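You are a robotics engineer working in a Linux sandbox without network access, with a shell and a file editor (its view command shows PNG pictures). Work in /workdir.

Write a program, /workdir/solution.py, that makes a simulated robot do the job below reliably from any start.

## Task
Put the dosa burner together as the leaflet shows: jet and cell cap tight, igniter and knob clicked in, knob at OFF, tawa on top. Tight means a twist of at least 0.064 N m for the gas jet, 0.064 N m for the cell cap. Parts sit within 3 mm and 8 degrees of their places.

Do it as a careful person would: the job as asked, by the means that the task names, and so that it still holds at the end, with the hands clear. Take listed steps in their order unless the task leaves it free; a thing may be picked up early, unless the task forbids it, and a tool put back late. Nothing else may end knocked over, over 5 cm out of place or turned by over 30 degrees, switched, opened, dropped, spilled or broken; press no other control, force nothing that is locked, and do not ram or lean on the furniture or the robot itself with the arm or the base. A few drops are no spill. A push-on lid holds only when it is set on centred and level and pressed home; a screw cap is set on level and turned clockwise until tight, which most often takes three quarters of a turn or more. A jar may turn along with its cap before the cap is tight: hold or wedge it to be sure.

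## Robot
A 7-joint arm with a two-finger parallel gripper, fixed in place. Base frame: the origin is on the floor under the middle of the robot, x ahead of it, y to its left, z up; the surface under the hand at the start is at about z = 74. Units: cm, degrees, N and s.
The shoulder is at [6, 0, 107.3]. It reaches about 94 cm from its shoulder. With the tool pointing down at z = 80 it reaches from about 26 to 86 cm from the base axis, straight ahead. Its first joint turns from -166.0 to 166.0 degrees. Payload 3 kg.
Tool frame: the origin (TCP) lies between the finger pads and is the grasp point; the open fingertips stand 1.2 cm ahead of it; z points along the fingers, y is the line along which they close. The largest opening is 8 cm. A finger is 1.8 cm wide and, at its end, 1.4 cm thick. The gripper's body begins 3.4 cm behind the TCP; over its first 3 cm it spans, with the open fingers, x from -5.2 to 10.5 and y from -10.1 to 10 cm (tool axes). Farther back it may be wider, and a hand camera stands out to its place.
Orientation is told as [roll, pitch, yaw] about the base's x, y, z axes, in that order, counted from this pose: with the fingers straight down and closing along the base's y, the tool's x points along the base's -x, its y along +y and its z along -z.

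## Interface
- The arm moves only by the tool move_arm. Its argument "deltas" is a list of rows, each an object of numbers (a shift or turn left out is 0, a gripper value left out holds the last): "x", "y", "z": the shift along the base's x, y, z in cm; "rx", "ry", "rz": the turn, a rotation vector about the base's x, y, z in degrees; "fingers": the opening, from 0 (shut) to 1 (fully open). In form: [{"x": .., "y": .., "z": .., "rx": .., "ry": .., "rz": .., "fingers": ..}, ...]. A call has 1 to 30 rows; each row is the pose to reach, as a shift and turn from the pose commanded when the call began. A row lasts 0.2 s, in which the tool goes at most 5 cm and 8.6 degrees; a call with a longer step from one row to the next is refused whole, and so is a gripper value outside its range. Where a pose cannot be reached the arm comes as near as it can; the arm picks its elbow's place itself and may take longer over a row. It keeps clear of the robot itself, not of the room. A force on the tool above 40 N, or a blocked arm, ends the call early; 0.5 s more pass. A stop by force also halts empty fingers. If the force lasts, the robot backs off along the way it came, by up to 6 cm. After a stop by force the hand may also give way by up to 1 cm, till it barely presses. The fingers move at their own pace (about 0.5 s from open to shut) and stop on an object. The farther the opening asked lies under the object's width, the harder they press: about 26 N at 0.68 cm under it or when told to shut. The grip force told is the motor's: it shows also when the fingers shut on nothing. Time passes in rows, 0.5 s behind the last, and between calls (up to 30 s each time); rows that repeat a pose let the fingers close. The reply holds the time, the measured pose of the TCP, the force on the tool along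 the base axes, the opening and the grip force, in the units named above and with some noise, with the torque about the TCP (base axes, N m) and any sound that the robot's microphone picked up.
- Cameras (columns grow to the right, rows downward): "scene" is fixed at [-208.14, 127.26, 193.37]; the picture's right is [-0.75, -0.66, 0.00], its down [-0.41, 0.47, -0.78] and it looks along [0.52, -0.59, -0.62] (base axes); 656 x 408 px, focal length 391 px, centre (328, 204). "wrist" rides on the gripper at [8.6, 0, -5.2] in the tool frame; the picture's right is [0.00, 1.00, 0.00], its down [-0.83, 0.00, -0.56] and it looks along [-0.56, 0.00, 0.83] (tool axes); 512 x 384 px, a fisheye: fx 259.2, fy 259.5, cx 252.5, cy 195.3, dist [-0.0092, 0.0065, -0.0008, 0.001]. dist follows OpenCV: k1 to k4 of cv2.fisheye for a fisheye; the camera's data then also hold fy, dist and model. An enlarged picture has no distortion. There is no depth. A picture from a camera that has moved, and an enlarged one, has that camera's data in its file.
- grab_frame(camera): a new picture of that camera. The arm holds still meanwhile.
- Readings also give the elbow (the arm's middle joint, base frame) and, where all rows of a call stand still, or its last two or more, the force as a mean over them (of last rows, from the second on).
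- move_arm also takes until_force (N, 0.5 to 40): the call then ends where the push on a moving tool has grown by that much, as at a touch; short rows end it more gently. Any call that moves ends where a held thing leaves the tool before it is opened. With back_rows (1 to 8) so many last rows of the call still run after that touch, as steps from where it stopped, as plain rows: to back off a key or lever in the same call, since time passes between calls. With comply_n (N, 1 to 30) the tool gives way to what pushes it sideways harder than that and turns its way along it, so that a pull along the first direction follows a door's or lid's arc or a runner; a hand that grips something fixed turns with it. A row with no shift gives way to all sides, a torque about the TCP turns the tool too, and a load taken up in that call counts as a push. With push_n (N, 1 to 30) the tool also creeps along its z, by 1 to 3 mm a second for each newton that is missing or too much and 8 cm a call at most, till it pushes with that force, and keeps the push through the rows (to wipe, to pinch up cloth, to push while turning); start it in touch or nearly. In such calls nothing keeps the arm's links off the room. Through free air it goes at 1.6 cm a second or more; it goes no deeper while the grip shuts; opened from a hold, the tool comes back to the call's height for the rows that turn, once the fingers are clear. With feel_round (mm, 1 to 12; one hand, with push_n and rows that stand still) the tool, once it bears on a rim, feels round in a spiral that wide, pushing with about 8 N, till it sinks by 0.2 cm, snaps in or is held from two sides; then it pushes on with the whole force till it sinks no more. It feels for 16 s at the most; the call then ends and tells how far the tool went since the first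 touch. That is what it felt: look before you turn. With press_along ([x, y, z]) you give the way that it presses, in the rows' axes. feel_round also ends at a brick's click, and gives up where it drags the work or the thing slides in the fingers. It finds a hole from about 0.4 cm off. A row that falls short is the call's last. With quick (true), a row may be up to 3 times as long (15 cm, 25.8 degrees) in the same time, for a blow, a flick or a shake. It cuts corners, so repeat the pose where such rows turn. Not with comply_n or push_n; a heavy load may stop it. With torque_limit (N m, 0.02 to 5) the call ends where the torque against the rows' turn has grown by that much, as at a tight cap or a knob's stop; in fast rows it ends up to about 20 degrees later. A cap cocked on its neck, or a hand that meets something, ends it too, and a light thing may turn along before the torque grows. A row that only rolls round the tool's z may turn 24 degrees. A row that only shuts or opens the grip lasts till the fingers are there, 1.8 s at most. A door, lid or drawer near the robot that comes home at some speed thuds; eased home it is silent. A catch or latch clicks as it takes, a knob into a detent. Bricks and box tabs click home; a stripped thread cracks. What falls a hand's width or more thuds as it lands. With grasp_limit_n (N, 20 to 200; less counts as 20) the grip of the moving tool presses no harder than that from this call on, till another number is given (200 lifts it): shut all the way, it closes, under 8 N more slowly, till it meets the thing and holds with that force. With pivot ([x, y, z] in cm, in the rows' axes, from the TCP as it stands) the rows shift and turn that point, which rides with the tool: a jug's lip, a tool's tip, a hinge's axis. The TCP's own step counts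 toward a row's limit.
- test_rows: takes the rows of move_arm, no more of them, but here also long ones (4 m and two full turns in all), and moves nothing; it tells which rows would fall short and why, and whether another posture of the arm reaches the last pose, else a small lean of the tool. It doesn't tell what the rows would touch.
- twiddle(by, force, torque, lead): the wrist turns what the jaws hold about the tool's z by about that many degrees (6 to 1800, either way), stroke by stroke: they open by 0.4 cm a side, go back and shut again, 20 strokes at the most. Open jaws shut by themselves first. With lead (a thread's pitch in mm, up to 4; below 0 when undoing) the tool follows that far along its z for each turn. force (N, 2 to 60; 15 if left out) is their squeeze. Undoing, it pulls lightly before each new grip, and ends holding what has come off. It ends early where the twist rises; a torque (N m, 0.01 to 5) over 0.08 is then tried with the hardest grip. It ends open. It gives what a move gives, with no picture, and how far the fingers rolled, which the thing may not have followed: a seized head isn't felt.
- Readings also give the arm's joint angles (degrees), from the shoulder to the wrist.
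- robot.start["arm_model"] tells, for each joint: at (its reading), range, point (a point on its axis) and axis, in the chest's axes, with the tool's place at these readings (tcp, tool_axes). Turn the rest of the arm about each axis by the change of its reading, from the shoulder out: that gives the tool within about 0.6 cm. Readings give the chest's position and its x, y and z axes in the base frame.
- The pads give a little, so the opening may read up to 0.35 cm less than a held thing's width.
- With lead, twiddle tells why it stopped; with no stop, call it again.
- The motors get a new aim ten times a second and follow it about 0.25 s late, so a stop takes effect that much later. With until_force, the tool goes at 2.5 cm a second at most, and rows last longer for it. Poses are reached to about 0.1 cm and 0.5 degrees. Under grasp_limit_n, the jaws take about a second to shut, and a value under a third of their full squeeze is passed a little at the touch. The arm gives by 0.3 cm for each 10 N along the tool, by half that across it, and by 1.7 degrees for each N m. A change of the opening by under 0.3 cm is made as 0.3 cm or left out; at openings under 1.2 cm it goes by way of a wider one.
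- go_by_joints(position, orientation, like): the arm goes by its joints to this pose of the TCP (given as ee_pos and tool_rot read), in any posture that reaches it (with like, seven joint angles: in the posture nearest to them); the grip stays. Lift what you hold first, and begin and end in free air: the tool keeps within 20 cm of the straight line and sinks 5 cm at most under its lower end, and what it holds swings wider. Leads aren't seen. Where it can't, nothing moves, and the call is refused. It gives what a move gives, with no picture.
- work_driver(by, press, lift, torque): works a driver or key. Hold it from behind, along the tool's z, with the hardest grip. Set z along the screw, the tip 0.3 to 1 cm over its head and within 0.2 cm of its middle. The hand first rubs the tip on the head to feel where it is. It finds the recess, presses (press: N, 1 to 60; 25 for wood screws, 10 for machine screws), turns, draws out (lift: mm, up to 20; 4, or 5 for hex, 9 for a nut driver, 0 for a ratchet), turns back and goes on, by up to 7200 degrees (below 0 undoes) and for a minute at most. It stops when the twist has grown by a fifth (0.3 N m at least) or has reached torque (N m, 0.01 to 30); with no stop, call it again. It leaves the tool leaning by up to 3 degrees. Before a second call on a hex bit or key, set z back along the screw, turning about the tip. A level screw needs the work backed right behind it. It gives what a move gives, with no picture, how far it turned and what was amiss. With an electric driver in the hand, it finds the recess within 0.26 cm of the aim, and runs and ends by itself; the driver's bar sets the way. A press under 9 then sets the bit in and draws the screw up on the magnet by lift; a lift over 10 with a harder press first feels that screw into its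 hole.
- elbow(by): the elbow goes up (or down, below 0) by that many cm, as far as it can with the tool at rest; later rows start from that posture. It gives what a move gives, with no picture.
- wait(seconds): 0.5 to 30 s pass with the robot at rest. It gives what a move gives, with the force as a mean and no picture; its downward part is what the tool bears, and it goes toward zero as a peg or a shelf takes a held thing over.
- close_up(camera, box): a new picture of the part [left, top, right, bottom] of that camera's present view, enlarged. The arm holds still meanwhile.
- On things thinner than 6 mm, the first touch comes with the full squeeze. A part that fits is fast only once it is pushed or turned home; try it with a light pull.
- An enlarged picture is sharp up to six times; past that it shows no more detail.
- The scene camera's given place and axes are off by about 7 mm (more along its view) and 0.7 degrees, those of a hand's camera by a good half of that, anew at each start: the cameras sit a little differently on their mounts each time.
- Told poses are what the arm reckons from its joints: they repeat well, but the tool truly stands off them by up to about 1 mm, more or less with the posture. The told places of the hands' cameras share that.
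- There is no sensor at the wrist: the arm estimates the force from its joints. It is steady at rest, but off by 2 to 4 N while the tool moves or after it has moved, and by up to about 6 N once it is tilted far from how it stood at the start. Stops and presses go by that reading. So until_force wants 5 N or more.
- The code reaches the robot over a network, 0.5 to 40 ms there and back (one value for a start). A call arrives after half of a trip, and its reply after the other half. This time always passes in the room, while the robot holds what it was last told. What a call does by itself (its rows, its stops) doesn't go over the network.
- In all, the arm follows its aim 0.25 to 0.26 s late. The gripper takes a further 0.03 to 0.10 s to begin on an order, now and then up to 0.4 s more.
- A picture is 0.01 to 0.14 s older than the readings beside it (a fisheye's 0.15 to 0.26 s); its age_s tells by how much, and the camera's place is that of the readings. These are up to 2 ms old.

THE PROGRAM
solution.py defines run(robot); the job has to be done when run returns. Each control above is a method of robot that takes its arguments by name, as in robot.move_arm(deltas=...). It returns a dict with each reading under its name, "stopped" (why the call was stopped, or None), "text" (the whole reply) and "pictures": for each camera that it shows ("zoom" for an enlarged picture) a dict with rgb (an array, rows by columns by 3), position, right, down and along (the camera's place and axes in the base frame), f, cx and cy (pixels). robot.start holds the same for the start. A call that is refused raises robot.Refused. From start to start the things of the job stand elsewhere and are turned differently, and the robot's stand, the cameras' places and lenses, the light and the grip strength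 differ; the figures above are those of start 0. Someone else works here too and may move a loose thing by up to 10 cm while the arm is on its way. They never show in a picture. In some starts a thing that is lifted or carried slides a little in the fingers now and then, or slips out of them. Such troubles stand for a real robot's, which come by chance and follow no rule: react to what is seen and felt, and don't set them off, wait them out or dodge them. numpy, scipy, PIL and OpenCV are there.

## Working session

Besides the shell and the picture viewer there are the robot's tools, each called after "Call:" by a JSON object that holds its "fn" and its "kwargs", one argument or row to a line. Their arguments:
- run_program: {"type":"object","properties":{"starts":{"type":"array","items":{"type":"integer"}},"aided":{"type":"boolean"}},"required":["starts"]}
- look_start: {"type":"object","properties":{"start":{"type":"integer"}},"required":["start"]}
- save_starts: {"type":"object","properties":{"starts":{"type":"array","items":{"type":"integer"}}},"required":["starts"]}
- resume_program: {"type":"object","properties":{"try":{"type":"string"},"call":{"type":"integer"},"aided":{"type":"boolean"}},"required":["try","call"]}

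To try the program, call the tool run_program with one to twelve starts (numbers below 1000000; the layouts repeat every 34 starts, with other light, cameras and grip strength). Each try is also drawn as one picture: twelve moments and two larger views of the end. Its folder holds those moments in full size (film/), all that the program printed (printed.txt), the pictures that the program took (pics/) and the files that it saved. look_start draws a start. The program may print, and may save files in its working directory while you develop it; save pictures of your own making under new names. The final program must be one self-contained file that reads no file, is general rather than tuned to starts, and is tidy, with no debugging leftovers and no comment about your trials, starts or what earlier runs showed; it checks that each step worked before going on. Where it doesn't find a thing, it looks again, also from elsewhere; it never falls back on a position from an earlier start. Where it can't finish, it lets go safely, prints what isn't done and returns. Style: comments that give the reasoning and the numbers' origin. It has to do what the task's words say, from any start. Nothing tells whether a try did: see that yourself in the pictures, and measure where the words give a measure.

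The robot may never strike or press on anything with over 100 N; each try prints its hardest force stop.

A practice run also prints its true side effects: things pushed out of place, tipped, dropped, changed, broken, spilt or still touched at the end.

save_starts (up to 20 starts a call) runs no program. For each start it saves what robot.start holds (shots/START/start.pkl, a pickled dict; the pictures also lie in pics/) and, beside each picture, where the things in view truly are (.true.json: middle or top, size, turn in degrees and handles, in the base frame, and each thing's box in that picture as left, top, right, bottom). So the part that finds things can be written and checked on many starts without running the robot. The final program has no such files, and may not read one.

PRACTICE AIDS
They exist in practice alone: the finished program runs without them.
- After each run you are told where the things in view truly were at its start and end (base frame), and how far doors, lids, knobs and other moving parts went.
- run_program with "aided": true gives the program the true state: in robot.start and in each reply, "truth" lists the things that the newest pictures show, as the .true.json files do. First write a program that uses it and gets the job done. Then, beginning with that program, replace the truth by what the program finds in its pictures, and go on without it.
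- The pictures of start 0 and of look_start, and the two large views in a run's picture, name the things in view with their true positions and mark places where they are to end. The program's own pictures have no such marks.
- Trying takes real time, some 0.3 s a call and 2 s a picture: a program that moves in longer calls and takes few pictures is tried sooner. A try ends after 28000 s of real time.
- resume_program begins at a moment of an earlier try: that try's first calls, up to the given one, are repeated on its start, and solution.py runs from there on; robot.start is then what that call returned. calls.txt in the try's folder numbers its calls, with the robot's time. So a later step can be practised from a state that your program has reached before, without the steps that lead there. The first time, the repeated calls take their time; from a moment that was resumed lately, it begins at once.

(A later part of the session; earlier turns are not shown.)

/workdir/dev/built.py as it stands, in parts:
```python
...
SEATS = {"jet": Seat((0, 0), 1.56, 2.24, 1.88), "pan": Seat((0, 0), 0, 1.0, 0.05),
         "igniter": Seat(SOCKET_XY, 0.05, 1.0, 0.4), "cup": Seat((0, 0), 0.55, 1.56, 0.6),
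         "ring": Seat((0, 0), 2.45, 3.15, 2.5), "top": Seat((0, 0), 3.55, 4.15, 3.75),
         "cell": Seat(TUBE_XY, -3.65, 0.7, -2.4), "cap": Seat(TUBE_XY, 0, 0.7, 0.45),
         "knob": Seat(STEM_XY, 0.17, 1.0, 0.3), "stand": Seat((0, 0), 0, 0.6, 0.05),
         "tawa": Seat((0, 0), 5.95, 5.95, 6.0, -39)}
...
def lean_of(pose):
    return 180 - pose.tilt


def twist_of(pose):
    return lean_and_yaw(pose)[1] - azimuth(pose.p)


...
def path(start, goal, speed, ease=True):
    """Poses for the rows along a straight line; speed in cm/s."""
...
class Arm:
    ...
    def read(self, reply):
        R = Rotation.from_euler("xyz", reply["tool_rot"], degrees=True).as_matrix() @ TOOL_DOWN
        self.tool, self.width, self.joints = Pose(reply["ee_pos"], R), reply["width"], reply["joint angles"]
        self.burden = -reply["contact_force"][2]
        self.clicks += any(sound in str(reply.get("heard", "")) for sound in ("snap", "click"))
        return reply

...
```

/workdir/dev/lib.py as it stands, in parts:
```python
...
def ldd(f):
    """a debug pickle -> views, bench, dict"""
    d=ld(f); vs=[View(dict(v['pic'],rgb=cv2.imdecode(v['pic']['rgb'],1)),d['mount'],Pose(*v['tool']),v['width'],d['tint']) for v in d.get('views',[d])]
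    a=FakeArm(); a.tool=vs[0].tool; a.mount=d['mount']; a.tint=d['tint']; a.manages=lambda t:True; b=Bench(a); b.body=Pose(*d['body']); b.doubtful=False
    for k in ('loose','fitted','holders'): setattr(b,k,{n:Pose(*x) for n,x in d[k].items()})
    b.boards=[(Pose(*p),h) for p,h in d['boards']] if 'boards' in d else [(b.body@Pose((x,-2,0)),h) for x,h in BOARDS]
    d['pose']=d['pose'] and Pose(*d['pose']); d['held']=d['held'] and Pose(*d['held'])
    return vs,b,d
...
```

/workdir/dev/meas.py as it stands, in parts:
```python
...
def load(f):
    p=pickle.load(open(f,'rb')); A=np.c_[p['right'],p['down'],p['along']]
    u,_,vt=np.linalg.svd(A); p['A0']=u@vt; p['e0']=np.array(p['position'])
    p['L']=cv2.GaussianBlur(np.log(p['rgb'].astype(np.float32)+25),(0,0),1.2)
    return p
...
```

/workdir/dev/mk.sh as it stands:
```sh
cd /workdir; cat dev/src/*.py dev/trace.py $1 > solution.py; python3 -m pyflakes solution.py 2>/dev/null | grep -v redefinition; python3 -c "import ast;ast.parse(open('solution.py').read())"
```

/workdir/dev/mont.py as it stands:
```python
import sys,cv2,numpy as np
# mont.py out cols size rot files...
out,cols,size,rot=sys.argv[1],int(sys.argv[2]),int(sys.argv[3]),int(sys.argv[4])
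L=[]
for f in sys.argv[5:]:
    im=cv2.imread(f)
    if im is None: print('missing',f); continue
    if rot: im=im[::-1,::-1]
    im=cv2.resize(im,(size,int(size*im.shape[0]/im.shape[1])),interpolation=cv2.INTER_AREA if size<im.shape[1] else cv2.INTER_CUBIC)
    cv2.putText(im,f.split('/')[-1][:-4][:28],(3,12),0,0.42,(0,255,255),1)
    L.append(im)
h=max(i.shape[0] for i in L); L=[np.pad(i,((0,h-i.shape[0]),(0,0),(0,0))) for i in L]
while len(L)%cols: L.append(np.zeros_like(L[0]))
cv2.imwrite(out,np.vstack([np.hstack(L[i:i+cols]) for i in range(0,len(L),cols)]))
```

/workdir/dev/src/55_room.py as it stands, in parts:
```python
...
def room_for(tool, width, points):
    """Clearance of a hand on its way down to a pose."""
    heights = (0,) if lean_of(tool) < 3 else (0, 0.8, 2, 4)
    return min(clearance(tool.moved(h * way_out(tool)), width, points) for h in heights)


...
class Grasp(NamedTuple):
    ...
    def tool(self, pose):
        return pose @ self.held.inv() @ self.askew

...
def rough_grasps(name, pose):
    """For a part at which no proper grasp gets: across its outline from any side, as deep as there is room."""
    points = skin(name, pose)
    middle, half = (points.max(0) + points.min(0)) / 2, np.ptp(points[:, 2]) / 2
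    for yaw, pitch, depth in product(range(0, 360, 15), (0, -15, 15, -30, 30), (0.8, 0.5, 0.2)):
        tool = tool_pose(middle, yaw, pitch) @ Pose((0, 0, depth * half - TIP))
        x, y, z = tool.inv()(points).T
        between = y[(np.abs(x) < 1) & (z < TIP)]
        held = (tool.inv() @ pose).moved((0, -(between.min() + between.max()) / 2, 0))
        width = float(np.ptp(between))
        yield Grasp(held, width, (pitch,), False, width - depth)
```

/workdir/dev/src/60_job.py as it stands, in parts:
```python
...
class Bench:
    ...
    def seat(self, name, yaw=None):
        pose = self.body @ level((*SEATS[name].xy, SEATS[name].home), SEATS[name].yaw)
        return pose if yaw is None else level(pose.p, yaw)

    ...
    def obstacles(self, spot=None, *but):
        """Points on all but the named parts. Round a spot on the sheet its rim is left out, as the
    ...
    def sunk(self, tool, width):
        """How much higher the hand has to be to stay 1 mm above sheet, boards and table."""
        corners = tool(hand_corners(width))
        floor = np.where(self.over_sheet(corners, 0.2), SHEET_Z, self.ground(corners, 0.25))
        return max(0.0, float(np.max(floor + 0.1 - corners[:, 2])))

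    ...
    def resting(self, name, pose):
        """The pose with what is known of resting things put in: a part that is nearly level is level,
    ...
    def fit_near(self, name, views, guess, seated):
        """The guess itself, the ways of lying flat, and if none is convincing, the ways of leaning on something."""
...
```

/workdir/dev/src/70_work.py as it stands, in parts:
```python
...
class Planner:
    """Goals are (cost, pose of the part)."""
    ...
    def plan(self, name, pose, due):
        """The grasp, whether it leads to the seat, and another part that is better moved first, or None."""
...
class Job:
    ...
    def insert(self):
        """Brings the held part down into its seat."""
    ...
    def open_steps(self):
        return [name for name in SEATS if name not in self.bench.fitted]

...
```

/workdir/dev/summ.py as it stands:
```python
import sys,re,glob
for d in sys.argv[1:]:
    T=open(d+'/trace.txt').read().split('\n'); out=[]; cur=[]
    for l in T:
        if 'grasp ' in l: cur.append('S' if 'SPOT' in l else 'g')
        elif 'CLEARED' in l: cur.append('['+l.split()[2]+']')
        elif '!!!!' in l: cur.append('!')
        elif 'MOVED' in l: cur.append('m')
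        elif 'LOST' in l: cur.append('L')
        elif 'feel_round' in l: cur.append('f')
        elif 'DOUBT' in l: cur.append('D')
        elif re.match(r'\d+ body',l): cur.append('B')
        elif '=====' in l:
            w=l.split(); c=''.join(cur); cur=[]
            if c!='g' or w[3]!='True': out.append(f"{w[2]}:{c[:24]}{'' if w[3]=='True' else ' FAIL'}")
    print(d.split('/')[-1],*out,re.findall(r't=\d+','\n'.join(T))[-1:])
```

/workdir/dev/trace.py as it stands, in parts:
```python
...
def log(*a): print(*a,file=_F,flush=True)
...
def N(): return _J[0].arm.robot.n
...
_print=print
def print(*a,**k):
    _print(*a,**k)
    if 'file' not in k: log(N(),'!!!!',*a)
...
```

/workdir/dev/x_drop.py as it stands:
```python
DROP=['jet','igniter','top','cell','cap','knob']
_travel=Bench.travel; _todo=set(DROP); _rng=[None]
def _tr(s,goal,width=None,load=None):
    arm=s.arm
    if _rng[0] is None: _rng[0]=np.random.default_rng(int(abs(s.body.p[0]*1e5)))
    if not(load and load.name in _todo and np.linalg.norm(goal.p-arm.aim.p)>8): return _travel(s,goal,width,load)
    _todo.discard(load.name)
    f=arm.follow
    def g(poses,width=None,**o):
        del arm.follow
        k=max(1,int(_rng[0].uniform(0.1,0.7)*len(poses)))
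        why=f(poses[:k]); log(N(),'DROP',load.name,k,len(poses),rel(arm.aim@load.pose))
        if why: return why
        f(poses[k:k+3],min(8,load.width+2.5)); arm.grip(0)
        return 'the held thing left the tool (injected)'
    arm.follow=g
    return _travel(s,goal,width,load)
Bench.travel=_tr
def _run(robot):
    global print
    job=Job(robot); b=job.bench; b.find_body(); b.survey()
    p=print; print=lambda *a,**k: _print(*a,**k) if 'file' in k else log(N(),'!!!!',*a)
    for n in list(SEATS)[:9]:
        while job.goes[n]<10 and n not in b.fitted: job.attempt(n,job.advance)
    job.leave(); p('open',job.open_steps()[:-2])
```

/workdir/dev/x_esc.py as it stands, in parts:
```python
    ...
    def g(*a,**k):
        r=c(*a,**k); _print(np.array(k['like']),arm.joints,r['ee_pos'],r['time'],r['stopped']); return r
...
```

```bash
cd /workdir/dev; cat > t56.py <<'EOF'
from lib import *
import sys,time
def go(f,refit=False):
    vs,b,d=ldd(f); name=d['name']; P=d['pose']
    if refit: P=b.fit_near(name,vs,P,False).pose
    P=b.loose[name]=b.resting(name,P)
    if P.tilt<10: return
    pl=Planner(b); C=[]; bg=pl.best_grasp
    def w(*a,**k):
        r=bg(*a,**k); C.append(round(r[0],1)); return r
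    pl.best_grasp=w; t=time.time()
    try: g,ts,bl=pl.plan(name,P,True)
    except Trouble as e: print(f,e); return
    s=''
    if g: tl=g.tool(P); s=f'{g.kind[:3]} w {g.width:.1f} twist {twist_of(tl):.0f} lean {lean_of(tl):.0f} room {room_for(tl,g.opening,b.obstacles(P.p,name)):.2f} sunk {b.sunk(tl,g.opening):.2f}'
    print(f[8:-4],[float(c) for c in C],s,ts,bl,f'{time.time()-t:.0f}s',flush=True)
if sys.argv[1]=='a':
    for f in ['043_start120/d1178_exam_knob.pkl','043_start122/d2068_exam_knob.pkl','043_start126/d247_exam_igniter.pkl']: go('../runs/'+f,True)
else:
    for r in sorted(glob.glob('../runs/'+sys.argv[1])):
        fs=sorted(glob.glob(r+'/d???_exam_igniter.pkl'))
        if fs: go(fs[0])
EOF
(python3 t56.py a; python3 t56.py '039*') > /tmp/a.txt 2>&1 & python3 t56.py '03[36]*' > /tmp/b.txt 2>&1; wait; cat /tmp/a.txt /tmp/b.txt | cut -c1-200
```

```text
043_start120/d1178_exam_knob [5.8, 5.8] (3.55, 45, 180) w 3.5 twist -66 lean 14 room 0.30 sunk 0.00 False None 1s
043_start122/d2068_exam_knob [inf, 2.1, inf] (0,) w 2.1 twist 75 lean 0 room 1.44 sunk 0.00 False cap 0s
043_start126/d247_exam_igniter [8.8, 8.8] (1.08, 60, 0) w 1.1 twist 80 lean 20 room 0.51 sunk 0.00 False None 3s
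039_start100/d048_exam_igniter [8.5, 8.5, 8.5, 8.5, 8.5] (np.float64(3.4), 15, 180) w 3.3 twist -97 lean 15 room 1.35 sunk 0.02 False None 9s
039_start103/d048_exam_igniter [6.4, 6.4, 6.3] (1.08, 90, 180) w 1.1 twist 62 lean 5 room 0.69 sunk 0.10 False None 4s
039_start116/d048_exam_igniter [5.7, 5.7, 5.7, 5.4] (1.08, 90, 180) w 1.1 twist -84 lean 0 room 0.75 sunk 0.02 False None 7s
039_start118/d046_exam_igniter [8.5, 8.5, 8.5, 8.5, 8.5] (1.08, 75, 180) w 1.1 twist -87 lean 15 room 0.25 sunk 0.19 False None 5s
039_start179/d049_exam_igniter [13.4, 13.4, 13.4] (1.08, 90, 180) w 1.1 twist 177 lean 8 room -0.06 sunk 0.37 False None 3s
039_start92/d048_exam_igniter [7.1, 7.1, 7.1, 6.8] (1.08, 105, 180) w 1.1 twist -100 lean 15 room 1.67 sunk 0.02 False None 4s
039_start93/d048_exam_igniter [7.2, 7.2, 5.6] (1.08, 75, 180) w 1.1 twist 116 lean 15 room 1.05 sunk 0.02 False None 6s
039_start95/d048_exam_igniter [7.5, 7.5, 7.2, 7.5, 6.0] (1.08, 75, 180) w 1.1 twist 123 lean 15 room 0.45 sunk 0.18 False None 11s
039_start96/d052_exam_igniter [6.4, 6.4] (1.08, 90, 0) w 1.1 twist 78 lean 29 room 2.51 sunk 0.00 False None 0s
039_start97/d051_exam_igniter [6.7, 6.7, 6.7, 6.1] (1.08, 90, 180) w 1.1 twist 121 lean 3 room 0.61 sunk 0.18 False None 6s
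039_start98/d050_exam_igniter [6.3, 6.3] (1.08, 90, 0) w 1.1 twist 76 lean 28 room 3.00 sunk 0.00 False None 0s
039_start99/d050_exam_igniter [6.7, 6.7, 6.7] (1.08, 105, 180) w 1.1 twist 55 lean 10 room 0.78 sunk 0.10 False None 3s
033_start16/d045_exam_igniter [8.6, 8.6, 8.6, 8.6, 8.6] (1.08, 75, 180) w 1.1 twist -87 lean 15 room 0.23 sunk 0.19 False None 4s
033_start3/d051_exam_igniter [6.1, 6.1, 5.7] (1.08, 90, 0) w 1.1 twist 35 lean 0 room 0.72 sunk 0.02 False None 4s
033_start33/d048_exam_igniter [11.8, 11.8, 6.6] (np.float64(3.4), 0, 0) w 3.3 twist 53 lean 0 room 0.21 sunk 0.02 False stand 5s
033_start36/d048_exam_igniter [6.6, 6.6, 6.6, 6.6, 5.5] (1.08, 75, 180) w 1.1 twist 92 lean 15 room 1.48 sunk 0.02 False None 12s
033_start44/d048_exam_igniter [7.0, 6.9, 7.0] (1.08, 75, 180) w 1.1 twist 11 lean 15 room 0.90 sunk 0.02 False None 3s
033_start49/d048_exam_igniter [7.5, 7.5, 7.5, 6.3] (1.08, 105, 180) w 1.1 twist 119 lean 11 room 0.25 sunk 0.19 False None 6s
033_start51/d048_exam_igniter [8.5, 8.5, 8.5] (1.08, 105, 180) w 1.1 twist 87 lean 12 room 0.83 sunk 0.21 False None 3s
033_start53/d048_exam_igniter [7.1, 7.1, 6.0, 7.1] (1.08, 90, 0) w 1.1 twist 110 lean 3 room 0.45 sunk 0.17 False None 7s
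033_start57/d048_exam_igniter [8.9, 8.9, 8.9] (np.float64(3.4), -15, 180) w 3.3 twist 68 lean 15 room 1.15 sunk 0.02 False None 5s
033_start6/d048_exam_igniter [8.2, 8.2, 8.2, 6.3] (1.08, 105, 180) w 1.1 twist 192 lean 15 room 0.46 sunk 0.18 False None 5s
033_start60/d048_exam_igniter [5.9, 5.9, 5.9] (1.08, 90, 180) w 1.1 twist -12 lean 0 room 0.92 sunk 0.02 False None 4s
033_start9/d051_exam_igniter [13.2, 13.2, 13.2] (1.08, 90, 180) w 1.1 twist 177 lean 8 room -0.07 sunk 0.37 False None 3s
036_start72/d048_exam_igniter [7.8, 7.8, 7.8, 7.8, 5.6] (np.float64(3.4), 9, 0) w 3.3 twist 89 lean 9 room 1.05 sunk 0.02 False None 17s
036_start75/d050_exam_igniter [5.4, 5.4, 5.4, 5.4] (1.08, 90, 180) w 1.1 twist 107 lean 0 room 1.94 sunk 0.02 False None 8s
036_start77/d051_exam_igniter [9.5, 9.5, 9.5] (1.08, 105, 180) w 1.1 twist 180 lean 8 room 0.23 sunk 0.18 False None 2s
036_start80/d048_exam_igniter [8.7, 8.7, 5.8] (1.08, 105, 180) w 1.1 twist 6 lean 11 room 0.25 sunk 0.15 False stand 8s
036_start81/d076_exam_igniter [6.5, 6.5, 6.5] (1.08, 105, 180) w 1.1 twist 37 lean 15 room 1.28 sunk 0.02 False None 4s
036_start82/d048_exam_igniter [5.6, 5.6, 5.6, 5.4] (1.08, 90, 180) w 1.1 twist -83 lean 0 room 0.80 sunk 0.02 False None 7s
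036_start84/d045_exam_igniter [8.5, 8.5, 8.5, 8.5, 8.5] (1.08, 75, 180) w 1.1 twist -87 lean 15 room 0.25 sunk 0.19 False None 5s
036_start85/d048_exam_igniter [8.5, 8.5, 8.5] (1.08, 105, 180) w 1.1 twist 87 lean 12 room 0.83 sunk 0.21 False None 3s
036_start86/d048_exam_igniter [6.0, 6.0, 6.0, 6.0] (1.08, 105, 180) w 1.1 twist 66 lean 15 room 1.61 sunk 0.02 False None 5s
036_start88/d048_exam_igniter [5.4, 5.4, 5.4, 5.4] (1.08, 90, 180) w 1.1 twist 99 lean 0 room 1.38 sunk 0.02 False None 9s
036_start89/d049_exam_igniter [6.2, 6.2] (1.08, 120, 180) w 1.1 twist -89 lean 14 room 3.00 sunk 0.00 False None 1s
036_start91/d048_exam_igniter [8.9, 8.9, 8.9] (np.float64(3.4), -15, 180) w 3.3 twist 68 lean 15 room 1.16 sunk 0.02 False None 5s
```

```bash
cd /workdir && python3 - <<'EOF'
import sys; sys.path.insert(0,'dev'); from ed import *
sub('55_room.py','False, width - depth)','False, 3 * (1 - depth) + width / 3)')
s=open('dev/x_drop.py').read()
s=s.replace("DROP=['jet','igniter','top','cell','cap','knob']","DROP=list(SEATS)").replace("k=max(1,int(_rng[0].uniform(0.1,0.7)*len(poses)))",
"r=_rng[0].uniform(0,3.5); k=max(1,next(i for i,p in enumerate(poses) if np.linalg.norm((p.p-goal.p)[:2])<r+.01))")
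s=s.replace("and np.linalg.norm(goal.p-arm.aim.p)>8)","and np.linalg.norm(goal.p-arm.aim.p)>5 and np.linalg.norm(((goal@load.pose).p-s.seat(load.name).p)[:2])<1)")
s=s[:s.index('def _run')]+'''def _run(robot):
    global print
    job=Job(robot); b=job.bench
    p=print; print=lambda *a,**k: _print(*a,**k) if 'file' in k else log(N(),'!!!!',*a)
    for stage in (job.assemble, job.leave):
        try: stage()
        except Trouble as trouble: print(trouble)
    p('open',job.open_steps())
'''
open('dev/x_drop2.py','w').write(s)
EOF
bash dev/mk.sh dev/x_drop2.py
```

```text
(no output)
```

Call:
{"fn": "run_program", "kwargs": {
  "starts": [132,133,134,135,136,137,138,139],
  "aided": true
}}

```text
start 132: the program ran to its end; ended at 1822 s after 1262 calls; force stops 0; side effects: none; picture: runs/050_start132/film.png
truly, at the start (base frame, cm): steel burner body middle [49.4, 31.6, 78.7], turned -42.0 degrees; drip pan middle [14.2, 51.3, 75.7], turned 12.0 degrees; burner cup middle [38.2, 48.5, 76.3], turned -45.0 degrees; flame ring middle [32.1, 42.4, 75.8], turned -45.0 degrees; burner top middle [28.1, 35.4, 75.7], turned 88.0 degrees; round pan stand middle [32.7, 64.5, 78.0], turned -45.0 degrees; igniter cell middle [75.4, 2.9, 77.5], turned -42.0 degrees; black iron tawa middle [73.0, 14.5, 77.4], turned -132.0 degrees; gas jet middle [33.0, 50.4, 75.7], turned -45.0 degrees; spark igniter middle [48.7, 56.9, 75.6], turned -115.0 degrees; gas knob middle [69.8, -2.2, 76.2], turned -42.0 degrees; cell cap middle [58.0, 9.8, 75.9], turned -42.0 degrees
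truly, at the end (base frame, cm): steel burner body middle [48.7, 31.7, 78.7], turned -42.0 degrees; drip pan middle [49.6, 32.8, 81.9], turned -41.0 degrees; round pan stand middle [49.7, 32.8, 84.2], turned 138.0 degrees; black iron tawa middle [50.7, 26.3, 89.6], turned -80.0 degrees; gas knob middle [46.8, 18.8, 82.7], turned -42.0 degrees; cell cap middle [36.0, 28.4, 82.1], turned -49.0 degrees
open []

start 133: the program ran to its end; ended at 1935 s after 1290 calls; force stops 0; side effects: none; picture: runs/050_start133/film.png
truly, at the start (base frame, cm): steel burner body middle [46.0, 50.3, 78.7], turned -45.0 degrees; drip pan middle [7.9, 68.8, 75.7], turned 149.0 degrees; burner cup middle [33.9, 65.2, 76.3], turned -45.0 degrees; flame ring middle [27.8, 59.1, 75.8], turned -45.0 degrees; burner top middle [19.0, 54.9, 75.7], turned 0.0 degrees; round pan stand middle [28.3, 81.1, 78.0], turned -45.0 degrees; igniter cell middle [67.1, 20.9, 77.5], turned -45.0 degrees; black iron tawa middle [65.4, 32.6, 77.4], turned -135.0 degrees; gas jet middle [19.3, 63.0, 75.7], turned -69.0 degrees; spark igniter middle [42.1, 68.4, 75.6], turned -141.0 degrees; gas knob middle [61.3, 16.1, 76.2], turned -45.0 degrees; cell cap middle [50.1, 28.6, 75.9], turned -45.0 degrees
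truly, at the end (base frame, cm): steel burner body middle [45.7, 49.4, 78.7], turned -45.0 degrees; drip pan middle [46.6, 50.3, 81.9], turned -44.0 degrees; round pan stand middle [46.7, 50.3, 84.2], turned -45.0 degrees; black iron tawa middle [47.3, 43.8, 89.6], turned -84.0 degrees; gas knob middle [43.0, 36.6, 82.7], turned -44.0 degrees; cell cap middle [32.9, 46.8, 82.1], turned -128.0 degrees
open []

start 134: the program ran to its end; ended at 2245 s after 1675 calls; force stops 0; side effects: none; picture: runs/050_start134/film.png
truly, at the start (base frame, cm): steel burner body middle [57.0, 40.3, 78.7], turned -48.0 degrees; drip pan middle [21.4, 62.3, 75.7], turned 21.0 degrees; burner cup middle [43.2, 56.5, 76.3], turned -52.0 degrees; flame ring middle [36.4, 51.2, 75.8], turned -52.0 degrees; burner top middle [27.5, 47.5, 75.7], turned -90.0 degrees; round pan stand middle [39.8, 73.0, 78.0], turned -52.0 degrees; igniter cell middle [82.2, 10.8, 77.5], turned -44.0 degrees; black iron tawa middle [80.2, 22.5, 77.4], turned -134.0 degrees; gas jet middle [38.4, 59.0, 75.7], turned -52.0 degrees; spark igniter middle [52.3, 58.9, 75.6], turned -137.0 degrees; gas knob middle [76.5, 5.9, 76.2], turned -44.0 degrees; cell cap middle [65.0, 18.2, 75.9], turned -44.0 degrees
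truly, at the end (base frame, cm): steel burner body middle [56.8, 40.3, 78.7], turned -48.0 degrees; black iron tawa middle [58.2, 34.6, 89.6], turned -87.0 degrees; gas knob middle [53.6, 27.6, 82.7], turned -47.0 degrees; cell cap middle [43.9, 38.3, 82.1], turned -33.0 degrees
open []

start 135: the program ran to its end; ended at 1983 s after 1254 calls; force stops 0; side effects: none; picture: runs/050_start135/film.png
truly, at the start (base frame, cm): steel burner body middle [68.1, 3.4, 78.7], turned -91.0 degrees; drip pan middle [55.8, 42.2, 75.7], turned 30.0 degrees; burner cup middle [71.3, 22.3, 76.3], turned -90.0 degrees; flame ring middle [62.7, 22.3, 75.8], turned -90.0 degrees; burner top middle [52.3, 24.6, 75.7], turned 62.0 degrees; round pan stand middle [78.7, 37.5, 78.0], turned -90.0 degrees; igniter cell middle [62.1, -32.9, 77.5], turned -89.0 degrees; black iron tawa middle [69.0, -23.3, 77.4], turned -179.0 degrees; gas jet middle [62.0, 29.0, 75.7], turned 149.0 degrees; spark igniter middle [80.8, 25.7, 75.6], turned 162.0 degrees; gas knob middle [54.6, -32.4, 76.2], turned -89.0 degrees; cell cap middle [55.3, -15.6, 75.9], turned -89.0 degrees
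truly, at the end (base frame, cm): steel burner body middle [68.1, 3.4, 78.7], turned -90.0 degrees; drip pan middle [69.6, 3.4, 81.9], turned -91.0 degrees; black iron tawa middle [65.4, -1.7, 89.6], turned -129.0 degrees; gas knob middle [57.2, -3.7, 82.7], turned -89.0 degrees; cell cap middle [57.3, 10.7, 82.1], turned 161.0 degrees
open []

start 136: the program ran to its end; ended at 3256 s after 1770 calls; force stops 0; side effects: none; picture: runs/050_start136/film.png
truly, at the start (base frame, cm): steel burner body middle [49.6, 39.7, 78.7], turned -45.0 degrees; drip pan middle [14.9, 59.9, 75.7], turned -131.0 degrees; burner cup middle [38.5, 57.0, 76.3], turned -46.0 degrees; flame ring middle [32.4, 51.0, 75.8], turned -46.0 degrees; burner top middle [29.7, 43.3, 75.7], turned 43.0 degrees; round pan stand middle [33.2, 73.1, 78.0], turned -46.0 degrees; igniter cell middle [74.2, 8.6, 77.5], turned -40.0 degrees; black iron tawa middle [71.5, 20.2, 77.4], turned -130.0 degrees; gas jet middle [29.1, 55.0, 75.7], turned -41.0 degrees; spark igniter middle [44.4, 67.2, 75.6], turned 65.0 degrees; cell cap middle [56.6, 14.9, 75.9], turned -40.0 degrees
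truly, at the end (base frame, cm): steel burner body middle [49.6, 39.6, 78.7], turned -45.0 degrees; drip pan middle [50.6, 40.7, 81.9], turned -45.0 degrees; round pan stand middle [50.7, 40.6, 84.2], turned 136.0 degrees; black iron tawa middle [51.3, 34.4, 89.6], turned -84.0 degrees; gas knob middle [47.0, 26.8, 82.7], turned -45.0 degrees; cell cap middle [36.8, 37.0, 82.1], turned -20.0 degrees
open ['tawa']

start 137: the program ran to its end; ended at 2307 s after 1451 calls; force stops 0; side effects: none; picture: runs/050_start137/film.png
truly, at the start (base frame, cm): steel burner body middle [50.6, 40.6, 78.7], turned -43.0 degrees; drip pan middle [14.8, 60.2, 75.7], turned 161.0 degrees; burner cup middle [40.7, 56.7, 76.3], turned -178.0 degrees; flame ring middle [32.1, 49.5, 75.8], turned -45.0 degrees; burner top middle [22.8, 45.1, 75.7], turned 0.0 degrees; round pan stand middle [32.7, 71.6, 78.0], turned -45.0 degrees; black iron tawa middle [71.8, 22.4, 77.4], turned -137.0 degrees; gas jet middle [27.8, 52.5, 75.7], turned 118.0 degrees; spark igniter middle [45.7, 65.8, 75.6], turned 123.0 degrees; gas knob middle [67.2, 6.0, 76.2], turned -47.0 degrees; cell cap middle [56.4, 19.0, 75.9], turned -47.0 degrees; parts board middle [29.7, 61.5, 75.1], turned -45.0 degrees
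truly, at the end (base frame, cm): steel burner body middle [50.5, 40.5, 78.7], turned -43.0 degrees; drip pan middle [51.5, 41.6, 81.9], turned -42.0 degrees; round pan stand middle [51.5, 41.6, 84.2], turned 137.0 degrees; black iron tawa middle [52.5, 35.2, 89.6], turned -82.0 degrees; gas knob middle [48.4, 27.7, 82.7], turned -43.0 degrees; cell cap middle [37.8, 37.5, 82.1], turned 41.0 degrees
open []

start 138: the program ran to its end; ended at 1750 s after 835 calls; force stops 0; side effects: none; picture: runs/050_start138/film.png
truly, at the start (base frame, cm): steel burner body middle [42.2, 45.9, 78.7], turned -46.0 degrees; drip pan middle [10.6, 69.6, 75.7], turned -55.0 degrees; burner cup middle [29.4, 63.2, 76.3], turned -55.0 degrees; flame ring middle [22.3, 59.6, 75.8], turned 135.0 degrees; burner top middle [16.0, 53.5, 75.7], turned -55.0 degrees; round pan stand middle [26.8, 79.9, 78.0], turned -55.0 degrees; igniter cell middle [66.3, 18.7, 77.5], turned -45.0 degrees; black iron tawa middle [64.7, 30.5, 77.4], turned -135.0 degrees; gas jet middle [24.6, 66.0, 75.7], turned -55.0 degrees; spark igniter middle [35.6, 70.5, 75.6], turned 81.0 degrees; gas knob middle [60.5, 13.9, 76.2], turned -45.0 degrees; cell cap middle [49.4, 26.5, 75.9], turned -45.0 degrees; parts board middle [64.2, 30.1, 75.1], turned -45.0 degrees
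truly, at the end (base frame, cm): steel burner body middle [42.2, 45.9, 78.7], turned -47.0 degrees; drip pan middle [43.2, 46.9, 81.9], turned -47.0 degrees; burner cup middle [43.2, 46.8, 83.1], turned -83.0 degrees; flame ring middle [39.6, 49.5, 83.7], turned 98.0 degrees; burner top middle [15.8, 53.3, 75.7], turned -55.0 degrees; round pan stand middle [26.7, 79.7, 78.0], turned -55.0 degrees; black iron tawa middle [64.7, 30.5, 77.4], turned -135.0 degrees; gas jet middle [43.2, 46.8, 83.5], turned -167.0 degrees; spark igniter middle [46.3, 49.8, 83.0], turned -137.0 degrees; parts board middle [21.9, 70.3, 75.1], turned -56.0 degrees
open ['ring', 'top', 'cell', 'cap', 'knob', 'stand', 'tawa']

start 139: the program ran to its end; ended at 1699 s after 1116 calls; force stops 0; side effects: none; picture: runs/050_start139/film.png
truly, at the start (base frame, cm): steel burner body middle [44.3, 41.5, 78.7], turned -47.0 degrees; drip pan middle [13.4, 62.1, 75.7], turned -45.0 degrees; burner cup middle [33.0, 59.2, 76.3], turned -45.0 degrees; flame ring middle [24.4, 55.1, 75.8], turned -122.0 degrees; burner top middle [18.4, 49.0, 75.7], turned -68.0 degrees; round pan stand middle [27.5, 75.2, 78.0], turned -45.0 degrees; igniter cell middle [67.6, 12.9, 77.5], turned -47.0 degrees; black iron tawa middle [66.2, 24.7, 77.4], turned -137.0 degrees; gas jet middle [27.9, 61.1, 75.7], turned -45.0 degrees; spark igniter middle [37.4, 65.0, 75.6], turned 98.0 degrees; cell cap middle [50.9, 21.2, 75.9], turned -47.0 degrees
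truly, at the end (base frame, cm): steel burner body middle [44.2, 41.3, 78.7], turned -46.0 degrees; drip pan middle [45.2, 42.2, 81.9], turned -46.0 degrees; round pan stand middle [45.3, 42.3, 84.2], turned -46.0 degrees; black iron tawa middle [45.8, 35.6, 89.6], turned -86.0 degrees; gas knob middle [41.3, 28.5, 82.7], turned -46.0 degrees; cell cap middle [31.3, 38.9, 82.1], turned -26.0 degrees
open []
```

```bash
cd /workdir; python3 dev/summ.py runs/050_*; grep -v "spots\|widebody\|test_rows" runs/050_start138/trace.txt | sed -n '/DROP ring/,$p' | cut -c1-150 | head -16; echo; grep -v "spots\|widebody\|test_rows" runs/050_start136/trace.txt | sed -n '/DROP tawa/,$p' | cut -c1-150 | head -40
```

```text
050_start132 jet:Bg!LLg pan:g!LDBDLBg igniter:Sg!LLg!g!!SgfBg cup:g!Lg!L ring:g!Lg top:g!L cell:g!LLLSg!gf cap:g!LLg knob:g!Lgf top:g!L knob: top:g!L[tawa] knob: stand: ['t=1822']
050_start133 jet:BSg!LLg pan:g!Lg igniter:g!LSgfBg cup:g!L ring:g!LLSg top:g!Lg cell:g!LLSg!gf cap:g!LLSSSg knob:g!LLgf top:g!LL knob: top:g!LL knob: ['t=1935']
050_start134 jet:BSg!LLg pan:g!Lg igniter:g!g!LLm!!Sg!g!g!g!g!Sg cup:g!LLg ring:g!Lg top:g!LLg cell:g!Lg!LLSg!g!g!g!g!Sg!Sg! cap:g!LLg knob:g!Lgf top:g!L knob: stand:Bg top:g!LL[tawa] knob: stand: ['t=2245']
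050_start135 jet:Bg!Lg pan:g!LDBDLBg igniter:[stand]Sg!LSg cup:g!LLg ring:g!LLS!!!g top:g!LLg cell:g!LLg cap:g!LLg knob:g!LLLLgf top:g!LL knob: top:g!LL[tawa] knob: stand: ['t=1983']
050_start136 jet:Bg!LLg pan:g!LDBDBg igniter:Sg!LSg cup:g!LLLg ring:g!Lg top:g!LLg cell:g!LLSg!gf cap:g!LLg knob:g!LLLSSgf top:g!L knob: stand:Bg!BBg top:g!LL[tawa] knob: stand: ['t=2056']
050_start137 jet:Bg!LLg pan:g!LDBDBg igniter:Sg!LBg cup:g!LLg ring:g!Lg!LLSg top:g!LLLLLLLLLLLSSg cell:g!LLSg!gf cap:g!LLSSg knob:g!Lg top:g!LL knob: top:g!LL knob: ['t=2307']
050_start138 jet:Bg!LLg pan:g!Lg igniter:Sg!LLgf cup:g!LLg ['t=681']
050_start139 jet:Bg!LLg pan:g!LDBDBg igniter:[stand]Sg!LLSgf cup:g!LLg ring:g!L top:g!LLg cell:g!LLSg!gf cap:g!LLg knob:g!Lgf top:g!L knob: top:g!L knob: stand: ['t=1699']
440 DROP ring 13 17 [-2.44 -0.68  4.95] tilt 0.0 yaw -101.8
442 !!!! ring: the arm stopped on its way: the held thing left the tool (injected)
443 LOST ring [ 0.03 -0.02  4.63]
451 exam ring [-0.52 -1.79  5.34] tilt 95.2 yaw -70.9 m 0.14 w 1.7 T [-4.4 -0.8 -1.2] 49 144 twist 3 cpu 13 SEATED
451 LOST ring [0.01 0.01 2.45]
464 exam ring [-5.15  0.    4.5 ] tilt 126.0 yaw 173.4 m 0.17 w 2.1 T [-4.4 -0.8 -1.2] 49 144 twist 3 cpu 14 
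464 LOST ring [-4.55  2.02  1.7 ]
471 exam ring [-2.58 -0.64  2.89] tilt 88.4 yaw -118.7 m 0.16 w 1.6 T [-4.4 -0.8 -1.2] 49 144 twist 3 cpu 12 
471 LOST ring [-0.91  0.32  2.93]
481 exam ring [-5.59 -0.95  3.56] tilt 130.5 yaw -170.1 m 0.23 w 3.4 T [-4.4 -0.8 -1.2] 49 144 twist 3 cpu 13 
481 LOST ring [-5.05 -2.49  3.28]
488 exam ring [-5.   -1.34  4.04] tilt 140.8 yaw 17.1 m 0.20 w 2.8 T [-4.4 -0.8 -1.2] 49 144 twist 3 cpu 13 
488 LOST ring [-4.73 -1.68 -0.01]
498 exam ring [-4.83  2.39  3.5 ] tilt 128.5 yaw 133.3 m 0.14 w 1.4 T [-4.4 -0.8 -1.2] 49 144 twist 2 cpu 11 
498 LOST ring [-2.98  2.07 -0.02]
514 exam ring [-3.74 -0.38  1.65] tilt 41.1 yaw 21.3 m 0.26 w 3.0 T [-4.4 -0.8 -1.2] 49 144 twist -42 cpu 12 

1180 DROP tawa 12 16 [4.12 1.49 7.58] tilt 0.3 yaw -46.1
1182 !!!! tawa: the arm stopped on its way: the held thing left the tool (injected)
1183 LOST tawa [0.07 0.01 7.4 ]
1192 exam tawa [ 2.72 -0.04 10.34] tilt 16.1 yaw -39.3 m 0.23 w 1.9 T [4.2 1.2 6. ] 0 -46 twist 3 cpu 13 SEATED
1192 LOST tawa [-0.05 -0.04  5.95]
1203 exam tawa [4.15 1.27 5.94] tilt 0.2 yaw -46.0 m 0.44 w 4.1 T [4.2 1.2 6. ] 0 -46 twist 3 cpu 1 
1210 exam tawa [4.14 1.28 5.94] tilt 0.6 yaw -45.8 m 0.40 w 3.7 T [4.2 1.2 6. ] 0 -46 twist 3 cpu 11 
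1213 look2 tawa [-0.01 -0.01  0.06] m 0.32
1225   lower True [-33.69 -10.55  -5.24] tilt 2.0 yaw -45.7 twist 16 lean 10
1228 CLEARED tawa [-33.69 -10.55  -5.24] tilt 2.0 yaw -45.7
1228 REOPEN ['tawa']
1228 REOPEN ['top', 'knob', 'stand', 'tawa']
1236 exam top [ 0.04 -0.02  3.58] tilt 0.3 yaw 44.9 m 0.72 w 7.5 T [ 0.1 -0.   3.5] 0 122 twist 3 cpu 3 SEATED
1236 ===== top True t=2036
      body  [0. 0.] 0.37 n 18
1243 exam knob [  7.18 -12.21   0.18] tilt 0.7 yaw 1.3 m 0.51 w 8.0 T [  7.2 -12.3   0.2] 0 -0 twist 3 cpu 5 SEATED
1243 ===== knob True t=2044
1250 exam stand [0.03 0.1  0.02] tilt 0.1 yaw 90.5 m 0.48 w 8.8 T [ 0.2  0.  -0. ] 0 -179 twist 49 cpu 4 SEATED
1250 ===== stand True t=2056
1257 exam tawa [-33.72 -10.5   -6.26] tilt 0.6 yaw -45.5 m 0.50 w 4.5 T [-33.4 -10.6  -6.2] 0 -46 twist 4 cpu 1 
      grasp 2.2 (8,) askew [0. 0. 0.] twist 16 lean 8 open 3.6 cost 0.0 room 3.00 sunk 0.00 seat cpu 0
1260 look2 tawa [0.15 0.04 0.1 ] m 0.34
1275   lower True [-0.09  0.05  6.41] tilt 1.2 yaw -38.7 twist 65 lean 9
1286 exam tawa [-0.31  0.22  5.98] tilt 0.4 yaw -38.7 m 0.42 w 3.8 T [-0.2  0.2  6. ] 0 -39 twist 3 cpu 1 SEATED
1289 body False (array([50.59, 40.65, 81.25]), -44.9) [-0.07 -0.04  0.27 -0.04  0.13  0.28] [-0.   -0.01]
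1319 !!!! tawa: the burner's body is not to be seen
1327 exam tawa [-0.31  0.23  5.94] tilt 0.4 yaw -38.6 m 0.40 w 3.7 T [-0.2  0.2  6. ] 0 -39 twist 4 cpu 1 SEATED
1330 body False (array([50.59, 40.63, 81.25]), -44.9) [-0.07 -0.04  0.27 -0.04  0.13  0.28] [-0.   -0.01]
1360 !!!! tawa: the burner's body is not to be seen
1368 exam tawa [-0.31  0.23  5.97] tilt 0.4 yaw -38.7 m 0.39 w 3.6 T [-0.2  0.3  6. ] 0 -39 twist 4 cpu 1 SEATED
1371 body False (array([50.57, 40.64, 81.25]), -44.9) [-0.07 -0.04  0.27 -0.04  0.13  0.28] [-0.   -0.01]
1401 !!!! tawa: the burner's body is not to be seen
1409 exam tawa [-0.29  0.21  6.  ] tilt 0.5 yaw -38.7 m 0.38 w 3.5 T [-0.2  0.2  6. ] 0 -39 twist 3 cpu 1 SEATED
1412 body False (array([50.58, 40.67, 81.25]), -44.9) [-0.07 -0.04  0.27 -0.04  0.13  0.28] [-0.   -0.01]
1442 !!!! tawa: the burner's body is not to be seen
1450 exam tawa [-0.31  0.23  5.97] tilt 0.3 yaw -38.7 m 0.39 w 3.6 T [-0.2  0.2  6. ] 0 -39 twist 4 cpu 1 SEATED
1453 body False (array([50.58, 40.66, 81.25]), -44.9) [-0.07 -0.04  0.27 -0.04  0.13  0.28] [-0.   -0.01]
1483 !!!! tawa: the burner's body is not to be seen
1491 exam tawa [-0.3   0.23  5.95] tilt 0.5 yaw -38.6 m 0.41 w 3.7 T [-0.2  0.2  6. ] 0 -39 twist 3 cpu 1 SEATED
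1494 body False (array([50.59, 40.67, 81.25]), -44.9) [-0.07 -0.04  0.27 -0.04  0.13  0.28] [-0.   -0.01]
```

```bash
cd /workdir; grep -H "exam tawa.*SEATED" runs/03[369]*/trace.txt runs/04*/trace.txt runs/05*/trace.txt | grep " m 0.[345]" | awk -F: '{if(c[$1]++<2) print}' | sed 's/runs.//; s/.trace.txt//; s/_start/_/; s/exam tawa//; s/twist.*//; s/ m .* T/ T/' | cut -c1-110; python3 dev/mont.py dev/m.png 4 330 0 runs/050_start138/d{451,464,481,514}_exam_ring.jpg
```

```text
033_3:580  [-0.11  0.05  5.95] tilt 0.2 yaw -39.1 T [-0.1  0.1  6. ] 0 -39 
033_33:569  [0.09 0.02 6.05] tilt 0.3 yaw -38.9 T [ 0.1 -0.1  6. ] 0 -38 
033_36:574  [-0.17  0.02  5.97] tilt 0.3 yaw -38.9 T [-0.1 -0.1  6. ] 0 -39 
033_44:512  [-0.11  0.04  5.94] tilt 0.2 yaw -38.5 T [-0.1  0.1  6. ] 0 -39 
033_49:601  [-0.09  0.09  5.87] tilt 0.2 yaw -38.7 T [0. 0. 6.] 0 -39 
033_53:591  [-0.11  0.04  6.03] tilt 0.3 yaw -38.5 T [-0.1  0.   6. ] 0 -39 
033_57:588  [ 0.14 -0.07  6.05] tilt 0.4 yaw -38.5 T [ 0.1 -0.2  6. ] 0 -39 
033_6:595  [-0.19 -0.07  5.95] tilt 0.2 yaw -38.6 T [-0.2  0.   6. ] 0 -39 
033_60:550  [-0.06  0.17  5.94] tilt 0.1 yaw -39.0 T [-0.   0.2  6. ] 0 -39 
036_72:513  [-0.12  0.03  5.98] tilt 0.3 yaw -38.8 T [-0.2 -0.1  6. ] 0 -38 
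036_75:543  [-0.08  0.    5.9 ] tilt 0.3 yaw -38.6 T [-0.2 -0.1  6. ] 0 -38 
036_80:540  [-0.12  0.09  5.97] tilt 0.1 yaw -38.7 T [-0.1  0.2  6. ] 0 -39 
036_81:573  [-0.13  0.09  5.89] tilt 0.3 yaw -38.9 T [-0.   0.1  6. ] 0 -39 
036_84:531  [-0.02  0.04  5.98] tilt 0.3 yaw -38.6 T [ 0.1 -0.   6. ] 0 -39 
036_85:530  [0.04 0.08 6.  ] tilt 0.1 yaw -39.1 T [0. 0. 6.] 0 -39 
036_86:539  [-0.07  0.06  5.92] tilt 0.4 yaw -38.9 T [-0.  0.  6.] 0 -39 
036_88:551  [-0.03  0.01  5.93] tilt 0.6 yaw -38.5 T [ 0.  -0.1  6. ] 0 -39 
036_89:602  [-0.06  0.12  6.02] tilt 0.3 yaw -39.0 T [-0.1  0.1  6. ] 0 -39 
036_91:529  [-0.15 -0.02  6.02] tilt 0.2 yaw -38.8 T [-0.1  0.   6. ] 0 -39 
039_103:537  [-0.12  0.12  5.87] tilt 0.2 yaw -38.7 T [0.  0.1 6. ] 0 -39 
039_116:617  [-0.15  0.01  5.95] tilt 0.2 yaw -38.7 T [-0.2  0.   6. ] 0 -38 
039_118:549  [-0.07  0.08  5.96] tilt 0.3 yaw -38.7 T [-0. -0.  6.] 0 -39 
039_179:607  [-0.05  0.17  5.97] tilt 0.3 yaw -39.0 T [-0.   0.2  6. ] 0 -39 
039_92:613  [-0.25  0.07  6.01] tilt 0.1 yaw -38.8 T [-0.3  0.   6. ] 0 -38 
039_92:641  [0.02 0.09 5.99] tilt 0.2 yaw -39.1 T [0.1 0.1 6. ] 0 -39 
039_93:537  [-0.17  0.03  5.97] tilt 0.5 yaw -38.7 T [-0.1 -0.   6. ] 0 -39 
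039_95:676  [-0.08  0.08  5.94] tilt 0.4 yaw -38.8 T [0.1 0.  6. ] 0 -39 
039_96:613  [-0.06  0.11  5.97] tilt 0.2 yaw -39.2 T [-0.1  0.1  6. ] 0 -40 
039_98:602  [0.05 0.07 5.93] tilt 0.4 yaw -38.7 T [-0. -0.  6.] 0 -39 
039_99:531  [-0.01  0.08  5.98] tilt 0.2 yaw -38.8 T [-0.   0.1  6. ] 0 -39 
040_100:585  [0.01 0.11 5.86] tilt 0.3 yaw -38.6 T [0.  0.1 6. ] 0 -39 
040_97:603  [-0.07  0.13  6.01] tilt 0.2 yaw -38.7 T [-0.1  0.2  6. ] 0 -39 
042_105:815  [-0.17  0.02  5.98] tilt 0.3 yaw -38.5 T [-0.1  0.1  6. ] 0 -39 
042_106:751  [-0.15  0.13  5.93] tilt 0.1 yaw -39.0 T [-0.1  0.1  6. ] 0 -39 
042_108:683  [-0.02 -0.09  5.97] tilt 0.2 yaw -38.4 T [-0.  -0.2  6. ] 0 -38 
042_110:785  [-0.08  0.02  5.99] tilt 0.1 yaw -38.7 T [-0.1 -0.   6. ] 0 -38 
042_112:791  [-0.09  0.15  5.94] tilt 0.3 yaw -39.2 T [-0.1  0.1  6. ] 0 -39 
042_113:769  [-0.05  0.03  5.92] tilt 0.2 yaw -38.9 T [-0.1  0.   6. ] 0 -39 
042_114:818  [0.03 0.12 6.  ] tilt 0.3 yaw -38.8 T [-0.1  0.   6. ] 0 -38 
042_115:769  [-0.06  0.04  5.94] tilt 0.4 yaw -38.7 T [-0.   0.1  6. ] 0 -39 
042_117:849  [-0.09 -0.05  6.01] tilt 0.4 yaw -38.8 T [-0.1 -0.1  6. ] 0 -39 
050_132:1179  [2.77 0.64 6.47] tilt 2.2 yaw -44.5 T [3.3 1.2 6. ] 0 -45 
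050_132:1262  [-0.    0.06  5.98] tilt 0.4 yaw -38.7 T [ 0. -0.  6.] 0 -38 
050_133:1290  [-0.18  0.08  6.  ] tilt 0.1 yaw -39.0 T [-0.1 -0.1  6. ] 0 -39 
050_134:1675  [-0.12  0.04  5.88] tilt 0.3 yaw -38.5 T [-0.1 -0.   6. ] 0 -39 
050_135:1254  [-0.1   0.12  5.96] tilt 0.3 yaw -38.8 T [-0.2  0.1  6. ] 0 -38 
050_136:1286  [-0.31  0.22  5.98] tilt 0.4 yaw -38.7 T [-0.2  0.2  6. ] 0 -39 
050_136:1327  [-0.31  0.23  5.94] tilt 0.4 yaw -38.6 T [-0.2  0.2  6. ] 0 -39 
050_137:1451  [-0.08  0.18  5.95] tilt 0.3 yaw -38.8 T [-0.1  0.1  6. ] 0 -39 
050_139:1116  [-0.08  0.06  6.  ] tilt 0.3 yaw -38.8 T [0.  0.1 6. ] 0 -39 
```

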